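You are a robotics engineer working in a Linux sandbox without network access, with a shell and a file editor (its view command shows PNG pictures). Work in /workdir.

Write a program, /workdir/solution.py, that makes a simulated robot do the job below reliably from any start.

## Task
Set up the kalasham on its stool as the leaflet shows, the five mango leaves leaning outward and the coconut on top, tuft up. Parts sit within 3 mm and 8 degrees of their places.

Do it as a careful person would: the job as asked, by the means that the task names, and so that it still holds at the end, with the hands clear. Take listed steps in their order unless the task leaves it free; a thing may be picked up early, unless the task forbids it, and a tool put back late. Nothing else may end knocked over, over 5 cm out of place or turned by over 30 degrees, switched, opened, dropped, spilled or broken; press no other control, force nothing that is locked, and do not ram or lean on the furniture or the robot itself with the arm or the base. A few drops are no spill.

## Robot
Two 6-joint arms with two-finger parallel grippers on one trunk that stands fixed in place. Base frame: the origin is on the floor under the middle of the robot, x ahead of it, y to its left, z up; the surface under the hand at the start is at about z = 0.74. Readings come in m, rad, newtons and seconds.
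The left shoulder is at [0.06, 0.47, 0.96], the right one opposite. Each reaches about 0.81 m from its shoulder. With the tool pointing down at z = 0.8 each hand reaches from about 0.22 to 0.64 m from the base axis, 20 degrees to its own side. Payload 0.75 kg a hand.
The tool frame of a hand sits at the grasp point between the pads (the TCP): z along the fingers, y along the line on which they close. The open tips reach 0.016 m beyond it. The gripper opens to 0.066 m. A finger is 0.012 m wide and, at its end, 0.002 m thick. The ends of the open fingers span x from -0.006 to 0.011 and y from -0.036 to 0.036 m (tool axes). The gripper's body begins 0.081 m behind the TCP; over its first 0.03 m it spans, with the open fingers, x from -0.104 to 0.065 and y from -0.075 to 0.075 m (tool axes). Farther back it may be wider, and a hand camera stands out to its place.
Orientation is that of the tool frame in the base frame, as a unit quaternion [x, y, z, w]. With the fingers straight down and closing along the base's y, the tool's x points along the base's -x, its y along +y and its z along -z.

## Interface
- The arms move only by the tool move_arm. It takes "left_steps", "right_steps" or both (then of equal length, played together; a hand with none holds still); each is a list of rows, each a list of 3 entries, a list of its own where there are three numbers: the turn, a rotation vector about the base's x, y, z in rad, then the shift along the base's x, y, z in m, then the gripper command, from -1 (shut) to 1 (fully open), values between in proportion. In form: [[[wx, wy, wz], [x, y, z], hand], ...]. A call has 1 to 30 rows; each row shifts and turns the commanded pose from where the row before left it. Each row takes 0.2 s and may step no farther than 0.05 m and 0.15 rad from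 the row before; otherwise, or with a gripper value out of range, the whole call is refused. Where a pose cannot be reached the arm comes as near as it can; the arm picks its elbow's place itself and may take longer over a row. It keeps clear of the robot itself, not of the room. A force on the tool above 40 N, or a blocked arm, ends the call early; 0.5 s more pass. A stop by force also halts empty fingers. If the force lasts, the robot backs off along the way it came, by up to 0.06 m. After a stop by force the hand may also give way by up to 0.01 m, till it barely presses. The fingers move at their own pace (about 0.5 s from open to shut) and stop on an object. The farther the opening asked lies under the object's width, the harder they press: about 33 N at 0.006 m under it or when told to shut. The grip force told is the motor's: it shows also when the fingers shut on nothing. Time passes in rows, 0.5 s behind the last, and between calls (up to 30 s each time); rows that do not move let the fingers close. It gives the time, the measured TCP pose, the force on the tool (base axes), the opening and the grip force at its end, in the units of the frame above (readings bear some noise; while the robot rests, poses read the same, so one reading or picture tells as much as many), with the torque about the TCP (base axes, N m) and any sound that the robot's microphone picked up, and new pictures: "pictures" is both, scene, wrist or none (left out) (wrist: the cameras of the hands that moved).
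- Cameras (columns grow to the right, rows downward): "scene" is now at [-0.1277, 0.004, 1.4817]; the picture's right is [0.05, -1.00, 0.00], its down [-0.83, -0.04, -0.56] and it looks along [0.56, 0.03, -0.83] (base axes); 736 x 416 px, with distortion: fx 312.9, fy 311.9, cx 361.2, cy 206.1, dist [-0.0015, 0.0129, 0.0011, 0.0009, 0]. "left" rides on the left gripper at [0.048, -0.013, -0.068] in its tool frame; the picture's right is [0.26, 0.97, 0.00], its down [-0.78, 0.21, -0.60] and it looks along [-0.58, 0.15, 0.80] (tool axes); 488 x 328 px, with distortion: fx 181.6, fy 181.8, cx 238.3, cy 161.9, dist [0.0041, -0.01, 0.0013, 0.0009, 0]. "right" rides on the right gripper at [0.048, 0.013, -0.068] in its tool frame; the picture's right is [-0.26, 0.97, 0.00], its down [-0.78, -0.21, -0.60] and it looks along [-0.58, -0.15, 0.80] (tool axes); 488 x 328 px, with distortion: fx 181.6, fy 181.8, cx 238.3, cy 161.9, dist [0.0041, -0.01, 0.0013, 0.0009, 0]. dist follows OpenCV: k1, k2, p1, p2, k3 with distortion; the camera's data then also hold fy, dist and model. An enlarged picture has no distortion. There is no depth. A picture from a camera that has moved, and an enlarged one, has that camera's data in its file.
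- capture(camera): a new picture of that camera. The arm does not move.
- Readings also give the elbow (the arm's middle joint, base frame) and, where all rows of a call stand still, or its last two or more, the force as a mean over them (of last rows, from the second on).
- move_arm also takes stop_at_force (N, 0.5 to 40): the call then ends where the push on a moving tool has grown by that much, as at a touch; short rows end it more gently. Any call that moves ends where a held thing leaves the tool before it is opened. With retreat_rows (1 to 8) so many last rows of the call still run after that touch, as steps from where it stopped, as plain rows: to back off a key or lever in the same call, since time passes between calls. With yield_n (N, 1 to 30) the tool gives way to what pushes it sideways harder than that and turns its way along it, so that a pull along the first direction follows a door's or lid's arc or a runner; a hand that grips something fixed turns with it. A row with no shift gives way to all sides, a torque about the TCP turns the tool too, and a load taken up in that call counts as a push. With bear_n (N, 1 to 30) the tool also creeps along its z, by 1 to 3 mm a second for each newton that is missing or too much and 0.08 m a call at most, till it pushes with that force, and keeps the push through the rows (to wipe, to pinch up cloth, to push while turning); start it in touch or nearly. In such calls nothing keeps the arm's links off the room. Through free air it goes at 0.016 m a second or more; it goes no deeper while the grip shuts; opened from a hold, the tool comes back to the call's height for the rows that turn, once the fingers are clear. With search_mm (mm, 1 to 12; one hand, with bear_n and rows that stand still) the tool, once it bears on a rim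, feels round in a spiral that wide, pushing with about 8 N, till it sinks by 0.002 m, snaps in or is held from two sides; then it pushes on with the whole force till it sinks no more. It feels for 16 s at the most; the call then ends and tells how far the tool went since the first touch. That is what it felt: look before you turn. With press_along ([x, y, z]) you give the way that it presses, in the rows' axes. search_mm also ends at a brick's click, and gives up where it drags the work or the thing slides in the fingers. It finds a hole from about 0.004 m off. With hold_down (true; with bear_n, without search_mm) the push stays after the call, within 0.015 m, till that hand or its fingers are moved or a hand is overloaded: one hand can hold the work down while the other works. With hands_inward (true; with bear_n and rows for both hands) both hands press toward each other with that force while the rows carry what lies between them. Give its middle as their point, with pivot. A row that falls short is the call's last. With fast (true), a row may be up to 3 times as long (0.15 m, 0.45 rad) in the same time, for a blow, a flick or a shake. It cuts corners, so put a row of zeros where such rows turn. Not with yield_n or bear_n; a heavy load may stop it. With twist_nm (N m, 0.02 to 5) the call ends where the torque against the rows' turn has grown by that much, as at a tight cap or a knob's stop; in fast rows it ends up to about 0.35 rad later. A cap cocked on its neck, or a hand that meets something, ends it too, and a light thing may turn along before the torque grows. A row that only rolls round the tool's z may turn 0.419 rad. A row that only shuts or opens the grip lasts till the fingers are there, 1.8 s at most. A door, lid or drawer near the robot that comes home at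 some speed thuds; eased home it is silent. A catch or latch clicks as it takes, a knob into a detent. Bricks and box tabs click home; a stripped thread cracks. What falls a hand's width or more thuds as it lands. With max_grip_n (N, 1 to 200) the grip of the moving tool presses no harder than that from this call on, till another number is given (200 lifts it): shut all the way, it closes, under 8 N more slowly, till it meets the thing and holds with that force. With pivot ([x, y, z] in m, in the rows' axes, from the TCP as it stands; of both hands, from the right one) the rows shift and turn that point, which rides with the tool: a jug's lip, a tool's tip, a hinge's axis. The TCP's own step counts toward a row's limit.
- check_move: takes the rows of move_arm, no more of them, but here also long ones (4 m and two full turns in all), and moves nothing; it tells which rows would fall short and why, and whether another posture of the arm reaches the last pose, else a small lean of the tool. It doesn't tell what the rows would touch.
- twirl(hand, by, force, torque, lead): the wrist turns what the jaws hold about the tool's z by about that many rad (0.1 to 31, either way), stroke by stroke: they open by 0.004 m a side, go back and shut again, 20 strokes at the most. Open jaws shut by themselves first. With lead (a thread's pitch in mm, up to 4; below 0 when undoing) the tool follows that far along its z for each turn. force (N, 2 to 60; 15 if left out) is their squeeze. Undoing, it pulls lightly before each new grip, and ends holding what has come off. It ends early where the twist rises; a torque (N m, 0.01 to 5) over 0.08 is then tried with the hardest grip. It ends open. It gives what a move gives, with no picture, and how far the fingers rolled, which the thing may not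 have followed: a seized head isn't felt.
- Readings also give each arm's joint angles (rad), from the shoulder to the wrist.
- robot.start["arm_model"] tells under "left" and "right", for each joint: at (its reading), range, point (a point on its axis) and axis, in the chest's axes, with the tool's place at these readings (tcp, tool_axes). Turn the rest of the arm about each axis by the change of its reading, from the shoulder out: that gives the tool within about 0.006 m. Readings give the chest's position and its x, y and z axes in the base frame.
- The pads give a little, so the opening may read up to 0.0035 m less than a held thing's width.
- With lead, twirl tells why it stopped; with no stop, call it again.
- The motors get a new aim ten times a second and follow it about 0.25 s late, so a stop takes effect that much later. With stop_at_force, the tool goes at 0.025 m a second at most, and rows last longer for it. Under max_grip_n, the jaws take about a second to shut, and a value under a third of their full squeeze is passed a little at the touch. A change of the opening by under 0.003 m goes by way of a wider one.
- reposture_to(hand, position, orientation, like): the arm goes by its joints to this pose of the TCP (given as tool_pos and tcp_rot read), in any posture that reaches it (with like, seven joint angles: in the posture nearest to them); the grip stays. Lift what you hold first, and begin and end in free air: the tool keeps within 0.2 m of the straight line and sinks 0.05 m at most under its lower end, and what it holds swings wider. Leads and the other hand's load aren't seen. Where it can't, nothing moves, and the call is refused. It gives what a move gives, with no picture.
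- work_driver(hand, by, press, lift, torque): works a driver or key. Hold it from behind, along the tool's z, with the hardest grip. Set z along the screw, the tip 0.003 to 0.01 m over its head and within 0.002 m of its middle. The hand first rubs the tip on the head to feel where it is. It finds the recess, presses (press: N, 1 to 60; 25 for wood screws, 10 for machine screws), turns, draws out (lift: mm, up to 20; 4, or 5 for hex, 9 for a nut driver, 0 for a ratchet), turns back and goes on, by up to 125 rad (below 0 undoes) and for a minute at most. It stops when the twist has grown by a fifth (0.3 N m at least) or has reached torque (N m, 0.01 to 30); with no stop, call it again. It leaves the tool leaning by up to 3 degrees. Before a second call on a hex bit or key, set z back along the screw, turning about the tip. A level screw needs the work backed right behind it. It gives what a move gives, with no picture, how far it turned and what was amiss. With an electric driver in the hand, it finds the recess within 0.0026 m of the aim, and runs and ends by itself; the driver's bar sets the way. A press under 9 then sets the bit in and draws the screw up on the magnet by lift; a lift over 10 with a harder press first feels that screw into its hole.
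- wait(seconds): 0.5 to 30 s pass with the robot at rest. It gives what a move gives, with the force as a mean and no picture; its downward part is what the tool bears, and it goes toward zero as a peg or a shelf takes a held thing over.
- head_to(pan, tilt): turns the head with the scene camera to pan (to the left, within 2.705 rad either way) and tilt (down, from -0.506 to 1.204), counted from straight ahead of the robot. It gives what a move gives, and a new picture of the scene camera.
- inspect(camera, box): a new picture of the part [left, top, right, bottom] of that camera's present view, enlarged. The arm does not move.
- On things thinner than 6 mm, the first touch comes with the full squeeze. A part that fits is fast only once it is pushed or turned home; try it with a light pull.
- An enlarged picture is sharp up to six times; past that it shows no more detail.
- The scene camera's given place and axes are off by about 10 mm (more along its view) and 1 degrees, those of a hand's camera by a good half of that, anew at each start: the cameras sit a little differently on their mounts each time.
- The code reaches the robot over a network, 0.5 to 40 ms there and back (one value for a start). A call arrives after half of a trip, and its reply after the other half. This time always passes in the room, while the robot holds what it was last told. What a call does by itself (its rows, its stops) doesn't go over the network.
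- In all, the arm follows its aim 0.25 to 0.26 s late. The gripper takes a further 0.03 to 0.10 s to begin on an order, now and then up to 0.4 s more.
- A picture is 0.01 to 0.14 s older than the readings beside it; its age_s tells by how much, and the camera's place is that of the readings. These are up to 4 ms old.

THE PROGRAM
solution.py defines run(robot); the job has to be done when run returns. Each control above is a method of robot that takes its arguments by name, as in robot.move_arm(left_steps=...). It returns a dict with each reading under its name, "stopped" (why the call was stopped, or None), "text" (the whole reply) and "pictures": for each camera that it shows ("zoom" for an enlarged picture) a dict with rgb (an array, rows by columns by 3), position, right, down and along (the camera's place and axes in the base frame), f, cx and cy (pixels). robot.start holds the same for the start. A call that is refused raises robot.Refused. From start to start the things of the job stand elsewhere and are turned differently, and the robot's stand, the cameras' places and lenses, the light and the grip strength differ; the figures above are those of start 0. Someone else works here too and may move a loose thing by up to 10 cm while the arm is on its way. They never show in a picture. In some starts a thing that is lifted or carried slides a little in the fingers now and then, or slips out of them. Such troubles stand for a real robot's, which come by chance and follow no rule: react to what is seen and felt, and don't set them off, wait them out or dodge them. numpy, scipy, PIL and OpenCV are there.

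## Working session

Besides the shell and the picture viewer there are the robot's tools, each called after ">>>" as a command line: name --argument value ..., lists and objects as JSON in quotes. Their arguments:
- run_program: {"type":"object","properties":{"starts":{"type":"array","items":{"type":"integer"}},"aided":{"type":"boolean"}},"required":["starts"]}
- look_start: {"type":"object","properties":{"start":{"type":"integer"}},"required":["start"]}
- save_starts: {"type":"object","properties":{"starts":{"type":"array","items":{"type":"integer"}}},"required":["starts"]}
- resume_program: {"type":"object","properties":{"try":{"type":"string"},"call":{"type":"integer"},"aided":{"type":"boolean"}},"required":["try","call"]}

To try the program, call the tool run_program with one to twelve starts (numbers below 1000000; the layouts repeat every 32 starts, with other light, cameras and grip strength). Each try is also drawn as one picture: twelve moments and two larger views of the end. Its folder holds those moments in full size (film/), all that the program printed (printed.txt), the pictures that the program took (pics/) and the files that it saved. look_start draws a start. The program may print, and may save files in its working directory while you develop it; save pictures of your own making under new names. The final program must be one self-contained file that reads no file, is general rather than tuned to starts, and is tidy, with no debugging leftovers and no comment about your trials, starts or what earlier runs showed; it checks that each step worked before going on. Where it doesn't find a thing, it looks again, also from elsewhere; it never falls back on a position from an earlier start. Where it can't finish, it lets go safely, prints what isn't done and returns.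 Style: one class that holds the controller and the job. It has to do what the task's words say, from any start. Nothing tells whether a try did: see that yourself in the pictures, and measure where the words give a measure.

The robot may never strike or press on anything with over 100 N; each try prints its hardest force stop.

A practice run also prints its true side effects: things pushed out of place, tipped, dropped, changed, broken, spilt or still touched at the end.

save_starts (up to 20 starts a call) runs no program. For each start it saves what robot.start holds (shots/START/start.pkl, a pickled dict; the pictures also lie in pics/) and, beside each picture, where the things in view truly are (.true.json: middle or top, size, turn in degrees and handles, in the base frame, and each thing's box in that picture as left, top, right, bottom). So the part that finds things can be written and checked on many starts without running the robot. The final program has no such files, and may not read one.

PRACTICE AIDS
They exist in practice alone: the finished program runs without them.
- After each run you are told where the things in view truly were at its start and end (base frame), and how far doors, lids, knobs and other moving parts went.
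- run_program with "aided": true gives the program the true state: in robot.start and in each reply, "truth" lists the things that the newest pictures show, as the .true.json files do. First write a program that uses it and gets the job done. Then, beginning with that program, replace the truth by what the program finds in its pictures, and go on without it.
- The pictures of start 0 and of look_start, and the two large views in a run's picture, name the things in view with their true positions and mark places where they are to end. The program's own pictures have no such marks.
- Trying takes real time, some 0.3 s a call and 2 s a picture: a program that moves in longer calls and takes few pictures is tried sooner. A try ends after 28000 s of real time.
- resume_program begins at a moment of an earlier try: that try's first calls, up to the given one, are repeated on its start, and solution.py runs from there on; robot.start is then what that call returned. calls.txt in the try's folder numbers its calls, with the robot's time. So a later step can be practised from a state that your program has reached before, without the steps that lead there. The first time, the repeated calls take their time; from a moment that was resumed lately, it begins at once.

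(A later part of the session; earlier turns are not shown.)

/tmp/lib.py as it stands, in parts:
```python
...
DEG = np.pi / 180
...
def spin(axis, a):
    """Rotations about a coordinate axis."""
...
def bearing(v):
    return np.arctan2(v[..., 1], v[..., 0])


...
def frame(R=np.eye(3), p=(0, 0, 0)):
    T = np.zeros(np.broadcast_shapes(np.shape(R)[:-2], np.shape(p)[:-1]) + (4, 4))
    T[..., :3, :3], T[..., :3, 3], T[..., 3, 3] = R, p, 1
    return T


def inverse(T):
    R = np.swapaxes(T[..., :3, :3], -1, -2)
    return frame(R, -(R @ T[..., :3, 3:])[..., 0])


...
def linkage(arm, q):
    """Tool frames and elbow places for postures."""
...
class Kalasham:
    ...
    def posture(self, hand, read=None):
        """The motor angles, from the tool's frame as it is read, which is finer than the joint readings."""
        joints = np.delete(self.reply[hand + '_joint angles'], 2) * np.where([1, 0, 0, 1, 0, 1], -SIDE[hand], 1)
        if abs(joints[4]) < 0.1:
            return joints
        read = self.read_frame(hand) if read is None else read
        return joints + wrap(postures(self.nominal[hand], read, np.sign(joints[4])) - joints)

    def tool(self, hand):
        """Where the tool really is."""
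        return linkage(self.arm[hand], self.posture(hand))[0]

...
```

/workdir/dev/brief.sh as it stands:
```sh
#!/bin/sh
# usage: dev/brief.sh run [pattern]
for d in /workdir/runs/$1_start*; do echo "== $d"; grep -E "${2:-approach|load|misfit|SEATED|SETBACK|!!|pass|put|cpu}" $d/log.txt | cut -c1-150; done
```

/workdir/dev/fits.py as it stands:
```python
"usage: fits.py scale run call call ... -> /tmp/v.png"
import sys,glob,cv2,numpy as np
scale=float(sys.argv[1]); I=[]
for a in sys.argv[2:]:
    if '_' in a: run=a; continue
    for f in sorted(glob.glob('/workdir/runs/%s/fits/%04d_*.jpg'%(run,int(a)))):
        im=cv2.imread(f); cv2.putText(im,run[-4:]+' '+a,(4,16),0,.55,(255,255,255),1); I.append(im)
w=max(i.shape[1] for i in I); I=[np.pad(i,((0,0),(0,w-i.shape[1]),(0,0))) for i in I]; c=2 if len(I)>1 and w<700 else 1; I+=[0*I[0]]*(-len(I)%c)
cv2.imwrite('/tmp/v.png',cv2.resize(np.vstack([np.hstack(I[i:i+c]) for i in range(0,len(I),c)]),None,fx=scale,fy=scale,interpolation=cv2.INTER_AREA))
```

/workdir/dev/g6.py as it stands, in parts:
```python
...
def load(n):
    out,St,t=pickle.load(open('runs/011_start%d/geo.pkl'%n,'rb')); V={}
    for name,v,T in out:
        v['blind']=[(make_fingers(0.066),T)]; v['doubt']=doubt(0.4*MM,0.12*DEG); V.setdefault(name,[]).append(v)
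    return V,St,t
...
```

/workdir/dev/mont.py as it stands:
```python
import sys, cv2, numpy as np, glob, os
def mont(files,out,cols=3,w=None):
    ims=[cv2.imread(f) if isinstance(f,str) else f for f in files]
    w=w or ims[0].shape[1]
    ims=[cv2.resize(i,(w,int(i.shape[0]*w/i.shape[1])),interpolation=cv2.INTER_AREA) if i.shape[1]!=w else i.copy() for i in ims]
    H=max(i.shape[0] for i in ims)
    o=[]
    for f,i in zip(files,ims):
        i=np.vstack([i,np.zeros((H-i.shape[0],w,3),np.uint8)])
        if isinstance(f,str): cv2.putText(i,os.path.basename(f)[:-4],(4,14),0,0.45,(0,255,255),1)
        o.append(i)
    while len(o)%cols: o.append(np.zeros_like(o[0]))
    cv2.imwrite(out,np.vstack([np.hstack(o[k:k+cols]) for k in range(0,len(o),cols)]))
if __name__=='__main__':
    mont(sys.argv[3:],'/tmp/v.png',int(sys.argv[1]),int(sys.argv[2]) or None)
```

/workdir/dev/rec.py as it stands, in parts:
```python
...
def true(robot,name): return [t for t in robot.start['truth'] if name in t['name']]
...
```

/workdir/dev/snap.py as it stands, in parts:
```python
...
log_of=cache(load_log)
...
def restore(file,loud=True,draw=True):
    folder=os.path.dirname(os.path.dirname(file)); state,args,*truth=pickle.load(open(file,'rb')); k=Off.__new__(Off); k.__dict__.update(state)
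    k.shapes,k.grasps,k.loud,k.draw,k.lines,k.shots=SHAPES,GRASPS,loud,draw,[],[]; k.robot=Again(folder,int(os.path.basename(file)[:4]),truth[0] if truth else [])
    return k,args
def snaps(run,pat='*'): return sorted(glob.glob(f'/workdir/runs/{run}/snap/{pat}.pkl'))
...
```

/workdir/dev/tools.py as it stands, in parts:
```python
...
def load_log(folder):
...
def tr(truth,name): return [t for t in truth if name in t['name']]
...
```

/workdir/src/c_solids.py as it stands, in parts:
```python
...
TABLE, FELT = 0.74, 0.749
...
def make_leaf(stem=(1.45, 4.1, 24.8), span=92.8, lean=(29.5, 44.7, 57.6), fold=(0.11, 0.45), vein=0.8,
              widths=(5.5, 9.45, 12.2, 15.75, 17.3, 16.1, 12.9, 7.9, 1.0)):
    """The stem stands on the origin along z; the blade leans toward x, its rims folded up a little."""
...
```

```bash
cd /workdir; sed -n '/SEATED ring/,$p' runs/015_start41/log.txt | cut -c1-170 | tail -14; for s in 32 44; do echo == $s; sed -n '/SEATED collar/,$p' runs/015_start$s/log.txt | cut -c1-170 | head -24; done; echo; sed -n '/SEATED collar/,$p' runs/015_start39/log.txt | cut -c1-150 | grep -v settle| head -50
```

```text
 108  234s place left pot
!! call 109 stopped in row 13 (left hand): the held thing left the tool; the commanded pose is now the measured one []
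 109  237s SETBACK the left arm stopped: stopped in row 13 (left hand): the held thing left the tool; the commanded pose is now the measured one
 109  237s place left pot
 112  248s   settle x1 [0.9 0.5 4.4]
 114  248s   fit pot 0.10 0.30/64 0.18/95 moved 3.0mm 1.2° err[  33 -305   71] tilt 1/106
 114  248s   fit ring 0.61 0.68/71 0.64/91 moved 0.6mm 0.1° err[0 0 0] tilt 0/0
 114  248s SETBACK the pot and the ring cannot be made out together
 114  248s place left pot
 118  259s   settle x2 [ 0.1 -0.1 -0.3]
 120  259s   fit pot 0.12 0.28/77 0.22/63 moved 3.0mm 0.8° err[  33 -306   67] tilt 0/106
 120  259s   fit ring 0.63 0.67/73 0.70/72 moved 0.5mm 0.0° err[-1  0  0] tilt 0/0
 120  259s SETBACK the pot and the ring cannot be made out together
 120  259s cpu 54.754810964
== 32
 184  360s SEATED collar
 190  377s   see leaf right ['leaf1 0.28 err[ -2   2 -36] tilt 50/2']
 190  377s approach right leaf1 w34 tip [23.  0. 47.] cost 1.0
 193  385s   fit leaf1 0.29 0.30/78 0.31/82 moved 7.8mm 8.3° err[ -2   2 -36] tilt 50/2
 193  385s SETBACK the leaf is not where it was
 197  394s   see leaf right ['leaf1 0.29 err[ -2   2 -31] tilt 45/2', 'leaf2 0.29 err[ -2   2 -31] tilt 45/2']
 197  394s approach right leaf2 w34 tip [23.  0. 47.] cost 1.0
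 200  407s   fit leaf2 0.32 0.32/64 0.34/54 moved 6.2mm 6.3° err[ -2   2 -31] tilt 45/2
 200  407s SETBACK the leaf is not where it was
 204  417s   see leaf right ['leaf1 0.28 err[ -4   2 -28] tilt 44/2', 'leaf2 0.29 err[ -6   0 -27] tilt 41/2']
 204  417s approach right leaf2 w33 tip [34.  0. 59.] cost 1.0
 207  430s   fit leaf2 0.28 0.19/79 0.43/72 moved 4.1mm 6.0° err[ -6   0 -27] tilt 41/2
 207  430s SETBACK the leaf is not where it was
 207  430s cpu 93.112448758
== 44
 179  350s SEATED collar
 184  362s   see leaf right ['leaf2 0.74 err[-3  1  2] tilt 66/66', 'leaf3 0.84 err[-5  2  1] tilt 74/75']
 184  362s approach right leaf2 w2 tip [ 8.  6. 37.] cost 0.1
 187  374s   fit leaf2 0.31 0.83/58 0.03/6 moved 3.0mm 0.1° err[-3  1  2] tilt 66/66
 187  374s SETBACK the leaf is not where it was
 191  385s   see leaf right ['leaf2 0.72 err[-3  1  2] tilt 67/66', 'leaf3 0.82 err[-5  2  2] tilt 74/75']
 191  385s approach right leaf2 w2 tip [ 8.  6. 37.] cost 0.1
 194  395s   fit leaf2 0.13 0.49/32 0.39/6 moved 2.1mm 3.5° err[-3  1  2] tilt 67/66
 194  395s SETBACK the leaf is not where it was
 198  403s   see leaf right ['leaf2 0.74 err[-4  2  3] tilt 67/66', 'leaf3 0.80 err[-5  3  2] tilt 74/75']
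 198  403s approach right leaf2 w2 tip [ 8.  6. 37.] cost 0.1
 201  414s   fit leaf2 0.13 0.53/29 0.23/6 moved 2.5mm 4.1° err[-4  2  3] tilt 67/66
 201  414s SETBACK the leaf is not where it was
 201  414s cpu 89.709188244

 177  365s SEATED collar
 182  378s   see leaf right ['leaf3 0.77 err[-2  0  3] tilt 42/41']
 182  378s approach right leaf3 w34 tip [23.  0. 47.] cost 1.0
 185  384s   fit leaf3 0.86 0.92/93 0.90/74 moved 4.2mm 0.7° err[1 0 0] tilt 41/41
 190  395s   grip right miss [-0.1 -0.2  1.2] -> [-0.3  1.6  0.5] w 32.5 F 32.9 lean 9
 193  398s   load leaf3 0.76 0.85/53 0.79/54 tries 1 shift [-0.8 -0.7 -0.2] turn [ 1. -0.  1.] w 32.5 err[ 0 -1  0] tilt 41/41
 193  398s place right leaf3
 201  424s   fit leaf3 0.72 0.66/27 0.87/49 moved 2.1mm 0.3° err[-1  0  1] tilt 1/1
 201  424s   fit collar 0.66 0.73/245 0.65/314 moved 0.4mm 0.4° err[0 1 1] tilt 0/0
 206  432s   fit leaf3 0.68 0.62/25 0.82/51 moved 0.7mm 0.6° err[-1 -1  1] tilt 0/1
 206  432s   fit collar 0.68 0.73/240 0.68/301 moved 0.2mm 0.0° err[0 2 1] tilt 0/0
 212  441s   fit leaf3 0.69 0.58/24 0.84/53 moved 0.3mm 0.1° err[-1 -1  1] tilt 1/1
 212  441s   fit collar 0.67 0.76/238 0.64/303 moved 0.3mm 0.2° err[0 1 1] tilt 0/0
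 215  445s   fit leaf3 0.72 0.87/14 0.75/36 moved 1.2mm 0.6° err[-1 -1  0] tilt 1/1
 215  445s   fit collar 0.65 0.80/189 0.61/293 moved 0.2mm 0.0° err[0 1 1] tilt 0/0
 215  445s   misfit leaf3 [ 0.6 -1.9  0.1] 2.0mm 0.8°
 216  447s   grip right miss [ 0.  -0.3  3.2] -> [-0.8 -0.3 -2.1] w 42.4 F 0.1 lean 50
 219  449s   fit leaf3 0.72 0.97/28 0.76/42 moved 3.2mm 2.0° err[-2  0 -1] tilt 2/4
 219  449s   fit collar 0.64 0.70/234 0.64/293 moved 0.5mm 0.1° err[0 1 1] tilt 1/0
 219  449s   misfit leaf3 [ 0.7  0.1 -1.8] 3.8mm 2.1°
 219  449s NOT SEATED leaf3
 219  449s SETBACK the leaf does not sit well
 220  457s approach left leaf3 w2 tip [ 8. -6. 37.] cost 0.1
 223  461s   fit leaf3 0.58 0.65/32 0.78/84 moved 3.7mm 2.0° err[ 1  0 -3] tilt 1/4
 226  469s   grip left miss [-0.9  0.3 -0.2] -> [-1.8 -2.3  1.3] w 1.5 F 32.9 lean 79
 229  471s   load leaf3 0.71 1.00/11 0.80/90 tries 1 shift [ 1.  -0.2 -0.5] turn [ 2. -1. -0.] w 1.5 err[-1  0 -1] tilt 1/2
 229  471s place left leaf3
 234  481s   fit leaf3 0.61 0.72/91 0.75/43 moved 1.0mm 1.5° err[-2  0  0] tilt 0/1
 234  481s   fit collar 0.67 0.69/358 0.73/308 moved 0.9mm 0.5° err[-1  0  1] tilt 0/0
 239  488s   fit leaf3 0.58 0.77/90 0.70/68 moved 0.2mm 0.1° err[-2  0 -1] tilt 1/1
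 239  488s   fit collar 0.68 0.68/355 0.77/308 moved 0.1mm 0.0° err[-1  0  1] tilt 0/0
 242  492s   fit leaf3 0.61 0.80/73 0.71/55 moved 0.2mm 0.2° err[-2  0  0] tilt 1/1
 242  492s   fit collar 0.67 0.68/357 0.76/308 moved 0.1mm 0.0° err[-1  0  1] tilt 0/0
 242  492s   misfit leaf3 [ 0.3  1.6 -0.1] 1.6mm 0.6°
 243  495s   grip left miss [ 0.6  1.1 -0.6] -> [ 0.   1.2 -1.5] w 11.7 F 0.1 lean 81
 246  497s   fit leaf3 0.64 0.79/90 0.73/59 moved 4.0mm 3.7° err[-3  0  0] tilt 3/4
 246  497s   fit collar 0.66 0.67/356 0.76/306 moved 0.3mm 0.0° err[-1  0  1] tilt 0/0
 246  497s   misfit leaf3 [-0.8  1.4 -0.8] 4.3mm 3.8°
 246  497s NOT SEATED leaf3
 246  497s SETBACK the leaf does not sit well
 247  502s approach left leaf3 w2 tip [ 8. -6. 37.] cost 0.1
 250  504s   fit leaf3 0.66 0.84/35 0.77/88 moved 1.2mm 0.6° err[-2  0 -1] tilt 3/4
 254  514s   grip left miss [-0.  -0.   0.4] -> [ 0.6 -0.1  0.5] w 1.6 F 33.7 lean 78
 257  516s   load leaf3 0.67 0.99/12 0.74/86 tries 1 shift [-0.4 -0.2  0.2] turn [2. 0. 0.] w 1.7 err[-1  0 -1] tilt 3/4
 257  516s place left leaf3
 262  525s   fit leaf3 0.56 0.73/91 0.65/74 moved 0.7mm 0.6° err[-1  0 -1] tilt 1/1
 262  525s   fit collar 0.31 0.35/360 0.36/218 moved 1.0mm 0.3° err[ -2   0 -28] tilt 0/7
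 262  525s SETBACK the leaf and the collar cannot be made out together
 262  525s cpu 92.315472372
```

```bash
cd /workdir; export OMP_NUM_THREADS=1; python3 dev/fits.py 1 015_start32 190 193 015_start44 184 187 194 201
```

```text
(no output)
```

View /tmp/v.png

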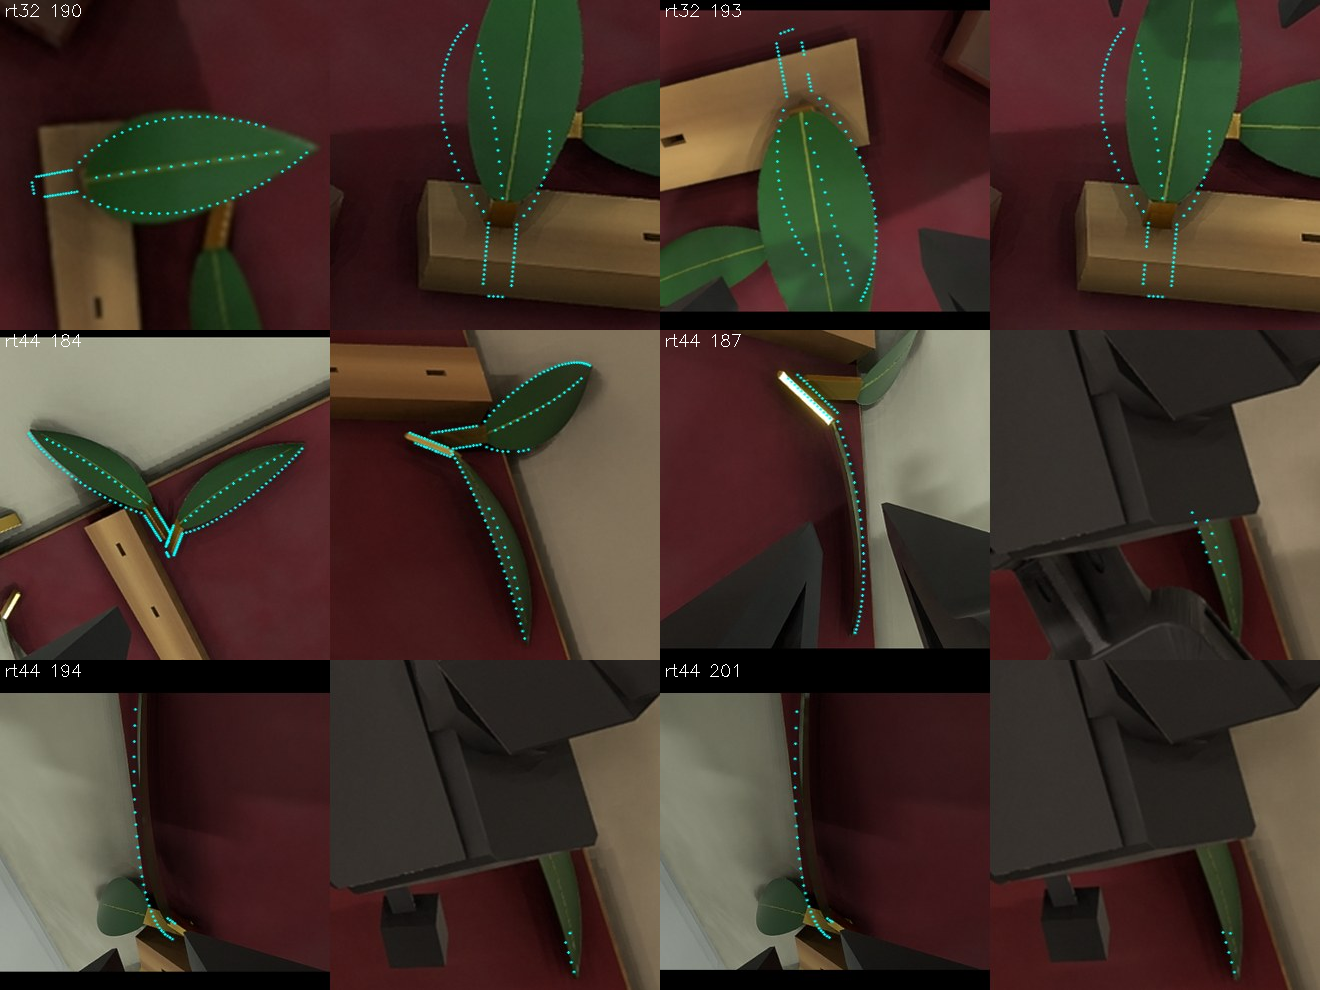

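```bash
cd /workdir; for s in 34 37; do echo == $s; sed -n '/SEATED collar/,$p' runs/015_start$s/log.txt | grep -E "approach|load|misfit|SEATED|SETBACK|!!|pass|put|cpu|grip" | cut -c1-150 | head -24; done; dev/brief.sh 015 "misfit (ring|pot|mari|collar)" | awk '{print $4,$0}' | cut -c1-70 | grep -B0 -E "mari|collar" | head -24
```

```text
== 34
 236  453s SEATED collar
 241  468s approach right leaf5 w2 tip [10. -6. 40.] cost 0.4
 248  488s   grip right miss [-0.1  0.2  1.2] -> [1.5 0.3 1.6] w 1.0 F 33.4 lean 38
 251  491s   load leaf5 0.65 0.96/21 0.70/22 tries 1 shift [-0.  -0.9 -0.4] turn [-4.  1. -1.] w 1.0 err[-1 -2  3] tilt 69/69
 251  491s pass right
 252  496s approach left leaf5 w2 tip [27.  4. 60.] cost 0.4
 259  511s   grip left miss [0.4 0.6 0.7] -> [-0.2  0.1  1. ] w 2.5 F 32.4 lean 77
 260  512s   grip right miss [ 0.2 -0.5  1.9] -> [ 0.2 -0.5  2.1] w 13.3 F 0.0 lean 75
 264  519s   load leaf5 0.81 0.94/8 0.89/64 tries 1 shift [-1.3 -0.2 -0.3] turn [-1.  0.  1.] w 2.5 err[-1  0  0] tilt 66/65
 264  519s pass left
 265  524s approach right leaf5 w34 tip [24.  0. 49.] cost 1.0
 271  535s   grip right miss [-0.   0.8  0.6] -> [0.9 1.6 0.2] w 32.3 F 32.6 lean 64
 272  537s   grip left miss [ 0.7  0.5 -0.7] -> [ 1.   0.5 -0.7] w 14.4 F 0.1 lean 55
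 276  542s   load leaf5 0.82 0.95/75 0.86/36 tries 1 shift [-1.7 -0.4 -0.4] turn [ 2.  0. -1.] w 32.3 err[-1  1 -2] tilt 6/7
 296  585s   misfit leaf5 [ 0.1  0.3 -0.2] 0.6mm 0.9°
 297  587s   grip right miss [-0.2  0.5  2.2] -> [-0.9  0.9  0.7] w 42.6 F 0.1 lean 65
 300  589s   misfit leaf5 [ 0.1  0.2 -1.1] 3.5mm 2.8°
 300  589s NOT SEATED leaf5
 300  589s SETBACK the leaf does not sit well
 301  596s approach left leaf5 w2 tip [ 7. -5. 36.] cost 0.1
 309  610s   grip left miss [ 0.9  0.9 -0.5] -> [ 0.5  0.4 -0. ] w 1.5 F 32.8 lean 66
 312  612s   load leaf5 0.63 0.99/8 0.67/83 tries 1 shift [ 0.3 -0.1  0.4] turn [1. 0. 1.] w 1.5 err[ 0  0 -1] tilt 3/4
 317  622s SETBACK the leaf and the collar cannot be made out together
 322  631s SETBACK the leaf and the collar cannot be made out together
== 37
 175  353s SEATED collar
 180  368s approach right leaf5 w2 tip [ 8.  6. 37.] cost 0.1
 186  383s   grip right miss [-1.4 -0.4 -0.4] -> [ 0.1  0.3 -0.1] w 2.0 F 33.2 lean 53
 189  385s   load leaf5 0.62 0.87/30 0.75/34 tries 1 shift [-0.7  0.2 -0.1] turn [ 0. -4.  1.] w 1.9 err[-3  0  1] tilt 65/65
 202  408s   misfit leaf5 [ 0.5 -0.7 -1.6] 2.2mm 1.8°
 221  435s   misfit leaf5 [-1.6  2.8 12.1] 12.5mm 1.2°
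 232  452s   misfit leaf5 [ 0.6 -1.1 -0.7] 1.9mm 1.7°
 233  454s   grip right miss [0.7 0.8 0.6] -> [ 0.3  1.  -0.1] w 11.4 F 0.1 lean 75
 236  456s   misfit leaf5 [ 0.1  0.1 -1.4] 4.3mm 3.6°
 236  456s NOT SEATED leaf5
 236  456s SETBACK the leaf does not sit well
 237  462s approach right leaf5 w2 tip [ 8.  6. 37.] cost 0.1
 244  472s   grip right miss [-0.1  0.6  1.5] -> [0.6 0.5 1.1] w 1.7 F 33.2 lean 79
 247  475s   load leaf5 0.58 0.52/30 0.79/87 tries 1 shift [0.6 0.3 0.2] turn [ 2. -0.  1.] w 1.7 err[ 0  1 -1] tilt 3/3
 263  499s   misfit leaf5 [ 0.9 -1.2 -1. ] 1.8mm 1.7°
 264  502s   grip right miss [ 0.6 -1.2  0.7] -> [ 0.5 -1.3  0.1] w 11.6 F 0.0 lean 80
 267  504s   misfit leaf5 [ 0.  -0.3 -0.8] 3.8mm 3.3°
 267  504s NOT SEATED leaf5
 267  504s SETBACK the leaf does not sit well
 268  510s approach right leaf5 w2 tip [ 8.  6. 37.] cost 0.1
 276  523s   grip right miss [ 0.1 -0.  -0. ] -> [0.5 0.3 0.1] w 1.3 F 32.4 lean 78
 279  526s   load leaf5 0.50 0.41/30 0.68/91 tries 9 shift [ 0.1  0.4 -0.1] turn [ 1. -0. -0.] w 1.3 err[0 1 0] tilt 2/3
 284  538s SETBACK the leaf and the collar cannot be made out together
 284  538s cpu 90.98315206699999
marigold  153  307s   misfit marigold [0.4 1.  0.2] 1.1mm 0.8°
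collar  180  356s   misfit collar [0.5 0.2 1. ] 1.2mm 0.5°
collar  184  360s   misfit collar [0.7 0.5 0.9] 1.2mm 0.4°
--
marigold  199  382s   misfit marigold [-0.  -0.5 -0.7] 0.8mm 1.7°
collar  232  448s   misfit collar [ 0.1 -0.1  0.3] 0.4mm 0.7°
collar  236  453s   misfit collar [ 0.4 -0.1  0.1] 0.5mm 0.7°
--
marigold  143  296s   misfit marigold [-0.6  0.2 -0.5] 0.8mm 1.2°
collar  171  349s   misfit collar [0.5 1.5 0.3] 1.6mm 0.2°
collar  175  353s   misfit collar [0.5 1.5 0.2] 1.6mm 0.5°
--
marigold  146  309s   misfit marigold [-0.7 -1.3 -0.9] 1.8mm 2.2°
collar  173  360s   misfit collar [0.7 1.5 0.4] 1.7mm 0.9°
collar  177  365s   misfit collar [0.9 1.7 0.3] 1.9mm 0.6°
--
marigold  146  290s   misfit marigold [-0.7  0.1 -0.9] 1.2mm 1.3°
collar  175  345s   misfit collar [0.7 0.4 0.2] 0.8mm 0.5°
collar  179  350s   misfit collar [0.7 0.5 0.5] 1.0mm 0.4°
```

```bash
cd /workdir; export OMP_NUM_THREADS=1 OPENBLAS_NUM_THREADS=1; cat > /tmp/a.py <<'E'
import sys; sys.path.insert(0,'/workdir/dev')
from tools import *
L=load_log('runs/015_start41')
for c in range(104,119):
    name,kw,r=L[c]
    if name=='move_arm': print(c,r['left_grip_width'],r['left_finger_force'],end=' | ')
print([l for l in L[109][2]['text'].split('\n') if 'sound' in l or 'thud' in l])
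print(make_leaf()['middle'])
import json
for n in range(32):
    t=json.load(open(glob.glob(f'shots/{n}/pics/*scene.true.json')[0]))['things']; b=tr(t,'board')[0]; B=frame(spin(2,b['yaw']*DEG+np.pi/2),np.r_[b['centre'][:2],FELT])
    for x in tr(t,'mango'):
        if x['tilt']<25:
            R=spin(2,x['yaw']*DEG)@spin(1,x['tilt']*DEG); T=inverse(B)@frame(R,x['centre']-R@make_leaf()['middle']); print(n,(T[:3,3]*1000).round(),round(bearing(T[:3,0])/DEG),x['tilt'])
E
python3 /tmp/a.py; grep -n -A3 "^def " src/e_dots.py | grep -E 'def |"""' | cut -c1-170; grep -A4 -B9 "12.1\]" runs/015_start37/log.txt | cut -c1-130
```

```text
104 0.0146 0.0 | 105 0.0034 22.1 | 106 0.0021 22.0 | 109 0.0 17.8 | 110 0.0 17.1 | 111 0.0 17.0 | 112 0.0 17.0 | 115 0.0 17.0 | 116 0.0 17.4 | 117 0.0 17.4 | 118 0.0 17.0 | []
[0.031 0.    0.045]
0 [  20. -160.    4.] 0 2
29 [  20. -360.    4.] 0 2
7:def stool_dots(T):
8-    """The sixteen painted dots, for a frame in the middle of the stool's top."""
12:def yellow_dots(view, size):
13-    """Pixels of small yellow blobs on dark ground; size is about a dot's radius in pixels."""
31:def dot_size(view, middle):
35:def guess_stool(view):
36-    """The stool's frame but for turns by whole dots, or None."""
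49:def match_dots(view, stool, leeway):
50-    """The numbers and pixels of the stool's dots in a view that may be off by so many metres, or None."""
76:def calibrated(sightings, mounts, head, stool):
77-    """Arms, head camera and stool frame that best explain views of the dots, and the misfit of each view."""
 206  413s   fit collar 0.69 0.68/359 0.75/297 moved 0.3mm 0.1° err[-1  1  1] tilt 0/0
 209  420s   settle x3 [ 0.  -0.9 -0.1]
 211  420s   fit leaf5 0.72 0.76/91 0.82/52 moved 0.4mm 0.4° err[-1  1  0] tilt 1/0
 211  420s   fit collar 0.70 0.69/360 0.76/299 moved 0.1mm 0.0° err[-1  1  2] tilt 0/0
 216  432s   settle x5 [ 0.2 -0.3  0.3]
 218  432s   fit leaf5 0.69 0.74/91 0.78/50 moved 0.5mm 0.6° err[-1  1 -1] tilt 1/1
 218  432s   fit collar 0.70 0.70/357 0.74/301 moved 0.1mm 0.1° err[-1  1  2] tilt 0/0
 221  435s   fit leaf5 0.73 0.75/91 0.88/56 moved 0.3mm 0.4° err[-1  1  0] tilt 1/2
 221  435s   fit collar 0.71 0.70/358 0.77/301 moved 0.5mm 0.6° err[-1  1  1] tilt 0/1
 221  435s   misfit leaf5 [-1.6  2.8 12.1] 12.5mm 1.2°
 227  449s   settle x5 [ 0.7  0.5 -0.2]
 229  449s   fit leaf5 0.68 0.73/91 0.78/50 moved 0.4mm 0.5° err[-1  1  0] tilt 1/1
 229  449s   fit collar 0.69 0.67/362 0.76/302 moved 0.5mm 0.5° err[-1  1  2] tilt 0/0
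 232  452s   fit leaf5 0.74 0.77/73 0.87/47 moved 0.2mm 0.6° err[-1  1 -1] tilt 1/0
```

```bash
cd /workdir; export OMP_NUM_THREADS=1 OPENBLAS_NUM_THREADS=1; cat > /tmp/a.py <<'E'
import sys; sys.path.insert(0,'/workdir/dev')
from snap import *
for run in ('015_start37','015_start39','015_start34','015_start32','015_start44'):
    L=log_of('/workdir/runs/'+run); k,a=restore(snaps(run,'*advance')[0])
    lines=open('runs/'+run+'/log.txt').read().split('\n'); h=None
    for i,l in enumerate(lines):
        w=l.split()
        if len(w)>2 and w[2]=='place': h=w[3]
        if 'misfit' in l and ' grip ' not in lines[i-3] and ' grip ' not in lines[i-4] :
            n=int(w[0])-2; 
            k.reply=L[n-3][2]; q0=k.posture(h); T0=k.tool(h); k.reply=L[n][2]; q1=k.posture(h); T1=k.tool(h)
            q2=q0.copy(); q2[1]=q1[1]
            print(run[-2:],n,w[3],'dq',((q1-q0)*1000).round(0),'extra',((T1-linkage(k.arm[h],q2)[0])[:3,3]*1000).round(1),' '.join(w[4:]))
E
python3 /tmp/a.py
```

```text
37 75 ring dq [  0.  15.   9.   1. -15.  -3.] extra [ 0.1  0.1 -2.3] [-0.3 0.2 0.2] 0.4mm 0.8°
37 106 pot dq [  2.  25.   2. -29.  -6.  37.] extra [ 0.7 -1.6  1.8] [-0.1 -1.9 -0.4] 2.0mm 0.1°
37 169 collar dq [  1.  25.  23.   0. -37.  -6.] extra [ 1.3  1.5 -6.3] [0.5 1.5 0.3] 1.6mm 0.2°
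37 200 leaf5 dq [ -3.  36.  -0.   8.  10. -15.] extra [ 1.  -0.6  2.1] [ 0.5 -0.7 -1.6] 2.2mm 1.8°
37 219 leaf5 dq [ -0.  24.   1.  30.  33. -23.] extra [-0.6  2.1  6.7] [-1.6 2.8 12.1] 12.5mm 1.2°
37 230 leaf5 dq [  2.  37.   4.  35.  14. -44.] extra [0.4 0.8 3.1] [ 0.6 -1.1 -0.7] 1.9mm 1.7°
37 261 leaf5 dq [ -2.  35.   1.  19.  12. -23.] extra [ 1.5 -0.8  3.1] [ 0.9 -1.2 -1. ] 1.8mm 1.7°
39 80 ring dq [ 0. 16.  1. -1. -3.  1.] extra [ 0.1 -0.1 -0.2] [-1. 0.3 -0.6] 1.2mm 0.8°
39 110 pot dq [  2.  22.   6. -18. -10.  23.] extra [ 1.6 -0.6  0.2] [ 1.1 -0.8 -0.5] 1.4mm 0.1°
39 171 collar dq [  1.  27.  22.   8. -36. -17.] extra [ 0.7  1.  -5.4] [0.7 1.5 0.4] 1.7mm 0.9°
39 213 leaf3 dq [  0.  15.  38. -42. -46.  42.] extra [-0.5 -0.4 -9. ] [ 0.6 -1.9 0.1] 2.0mm 0.8°
39 240 leaf3 dq [  1.  35.   3. -27.  15.  32.] extra [1.3 0.6 3.4] [ 0.3 1.6 -0.1] 1.6mm 0.6°
34 78 ring dq [-0. 15. -7. -0. -1.  2.] extra [ 1.3 -1.4  2.8] [ 0.2 -0.7 3.2] 3.3mm 0.5°
34 86 ring dq [ -2.  14. -13.   8.   1.  -6.] extra [ 1.8 -2.5  4.7] [ 1.3 -1.1 5.8] 6.0mm 1.7°
34 94 ring dq [-0.  8. -1. -4. -5.  5.] extra [ 0.6 -0.9  1. ] [-0.6 -0.1 4.6] 4.7mm 1.0°
34 107 ring dq [-2. 15. -5. 11. -6. -7.] extra [ 1.8 -1.3  2.4] [ 0.3 -0. 3.7] 3.8mm 1.8°
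34 117 ring dq [  0.   7.   2. -19. -12.  20.] extra [ 0.5 -1.9  1.2] [ 0.1 -1.7 6.5] 6.8mm 0.8°
34 124 ring dq [-2. 18. -5. 10. -5. -7.] extra [ 1.2 -1.4  2. ] [-0.3 0.5 -0.3] 0.6mm 1.4°
34 159 pot dq [ -1.  22.   1.  11. -10.  -8.] extra [ 0.8 -1.5  1.3] [ 0. -0.4 -0.7] 0.8mm 0.1°
34 230 collar dq [ -2.  20.  31.  11. -43. -15.] extra [ 1.6 -0.  -8.1] [ 0.1 -0.1 0.3] 0.4mm 0.7°
34 294 leaf5 dq [  1.  28.  11. -78. -13.  79.] extra [-0.3  1.3  0. ] [ 0.1 0.3 -0.2] 0.6mm 0.9°
32 78 ring dq [ 0. 17.  3. -1. -6.  1.] extra [ 0.3 -0.  -0.9] [-1.1 -0.2 -0.6] 1.3mm 1.3°
32 118 pot dq [  1.  24.  -3. -10.   4.  10.] extra [-0.3 -1.   1.6] [-1.3 0.2 -1. ] 1.7mm 0.1°
32 178 collar dq [ -2.  16.  38.   5. -45. -12.] extra [  0.8   0.1 -11.1] [0.5 0.2 1. ] 1.2mm 0.5°
44 71 ring dq [ -0.  11.   6.   2. -14.  -6.] extra [ 0.8  0.8 -1.3] [0.9 0.5 1.9] 2.1mm 0.3°
44 108 pot dq [ -1.  17.  11. -15. -15.  18.] extra [-0.1 -0.5 -2. ] [-0.6 0.3 1. ] 1.2mm 0.3°
44 173 collar dq [  1.  28.  22.   5. -35. -11.] extra [ 1.3  0.7 -5.6] [0.7 0.4 0.2] 0.8mm 0.5°
```

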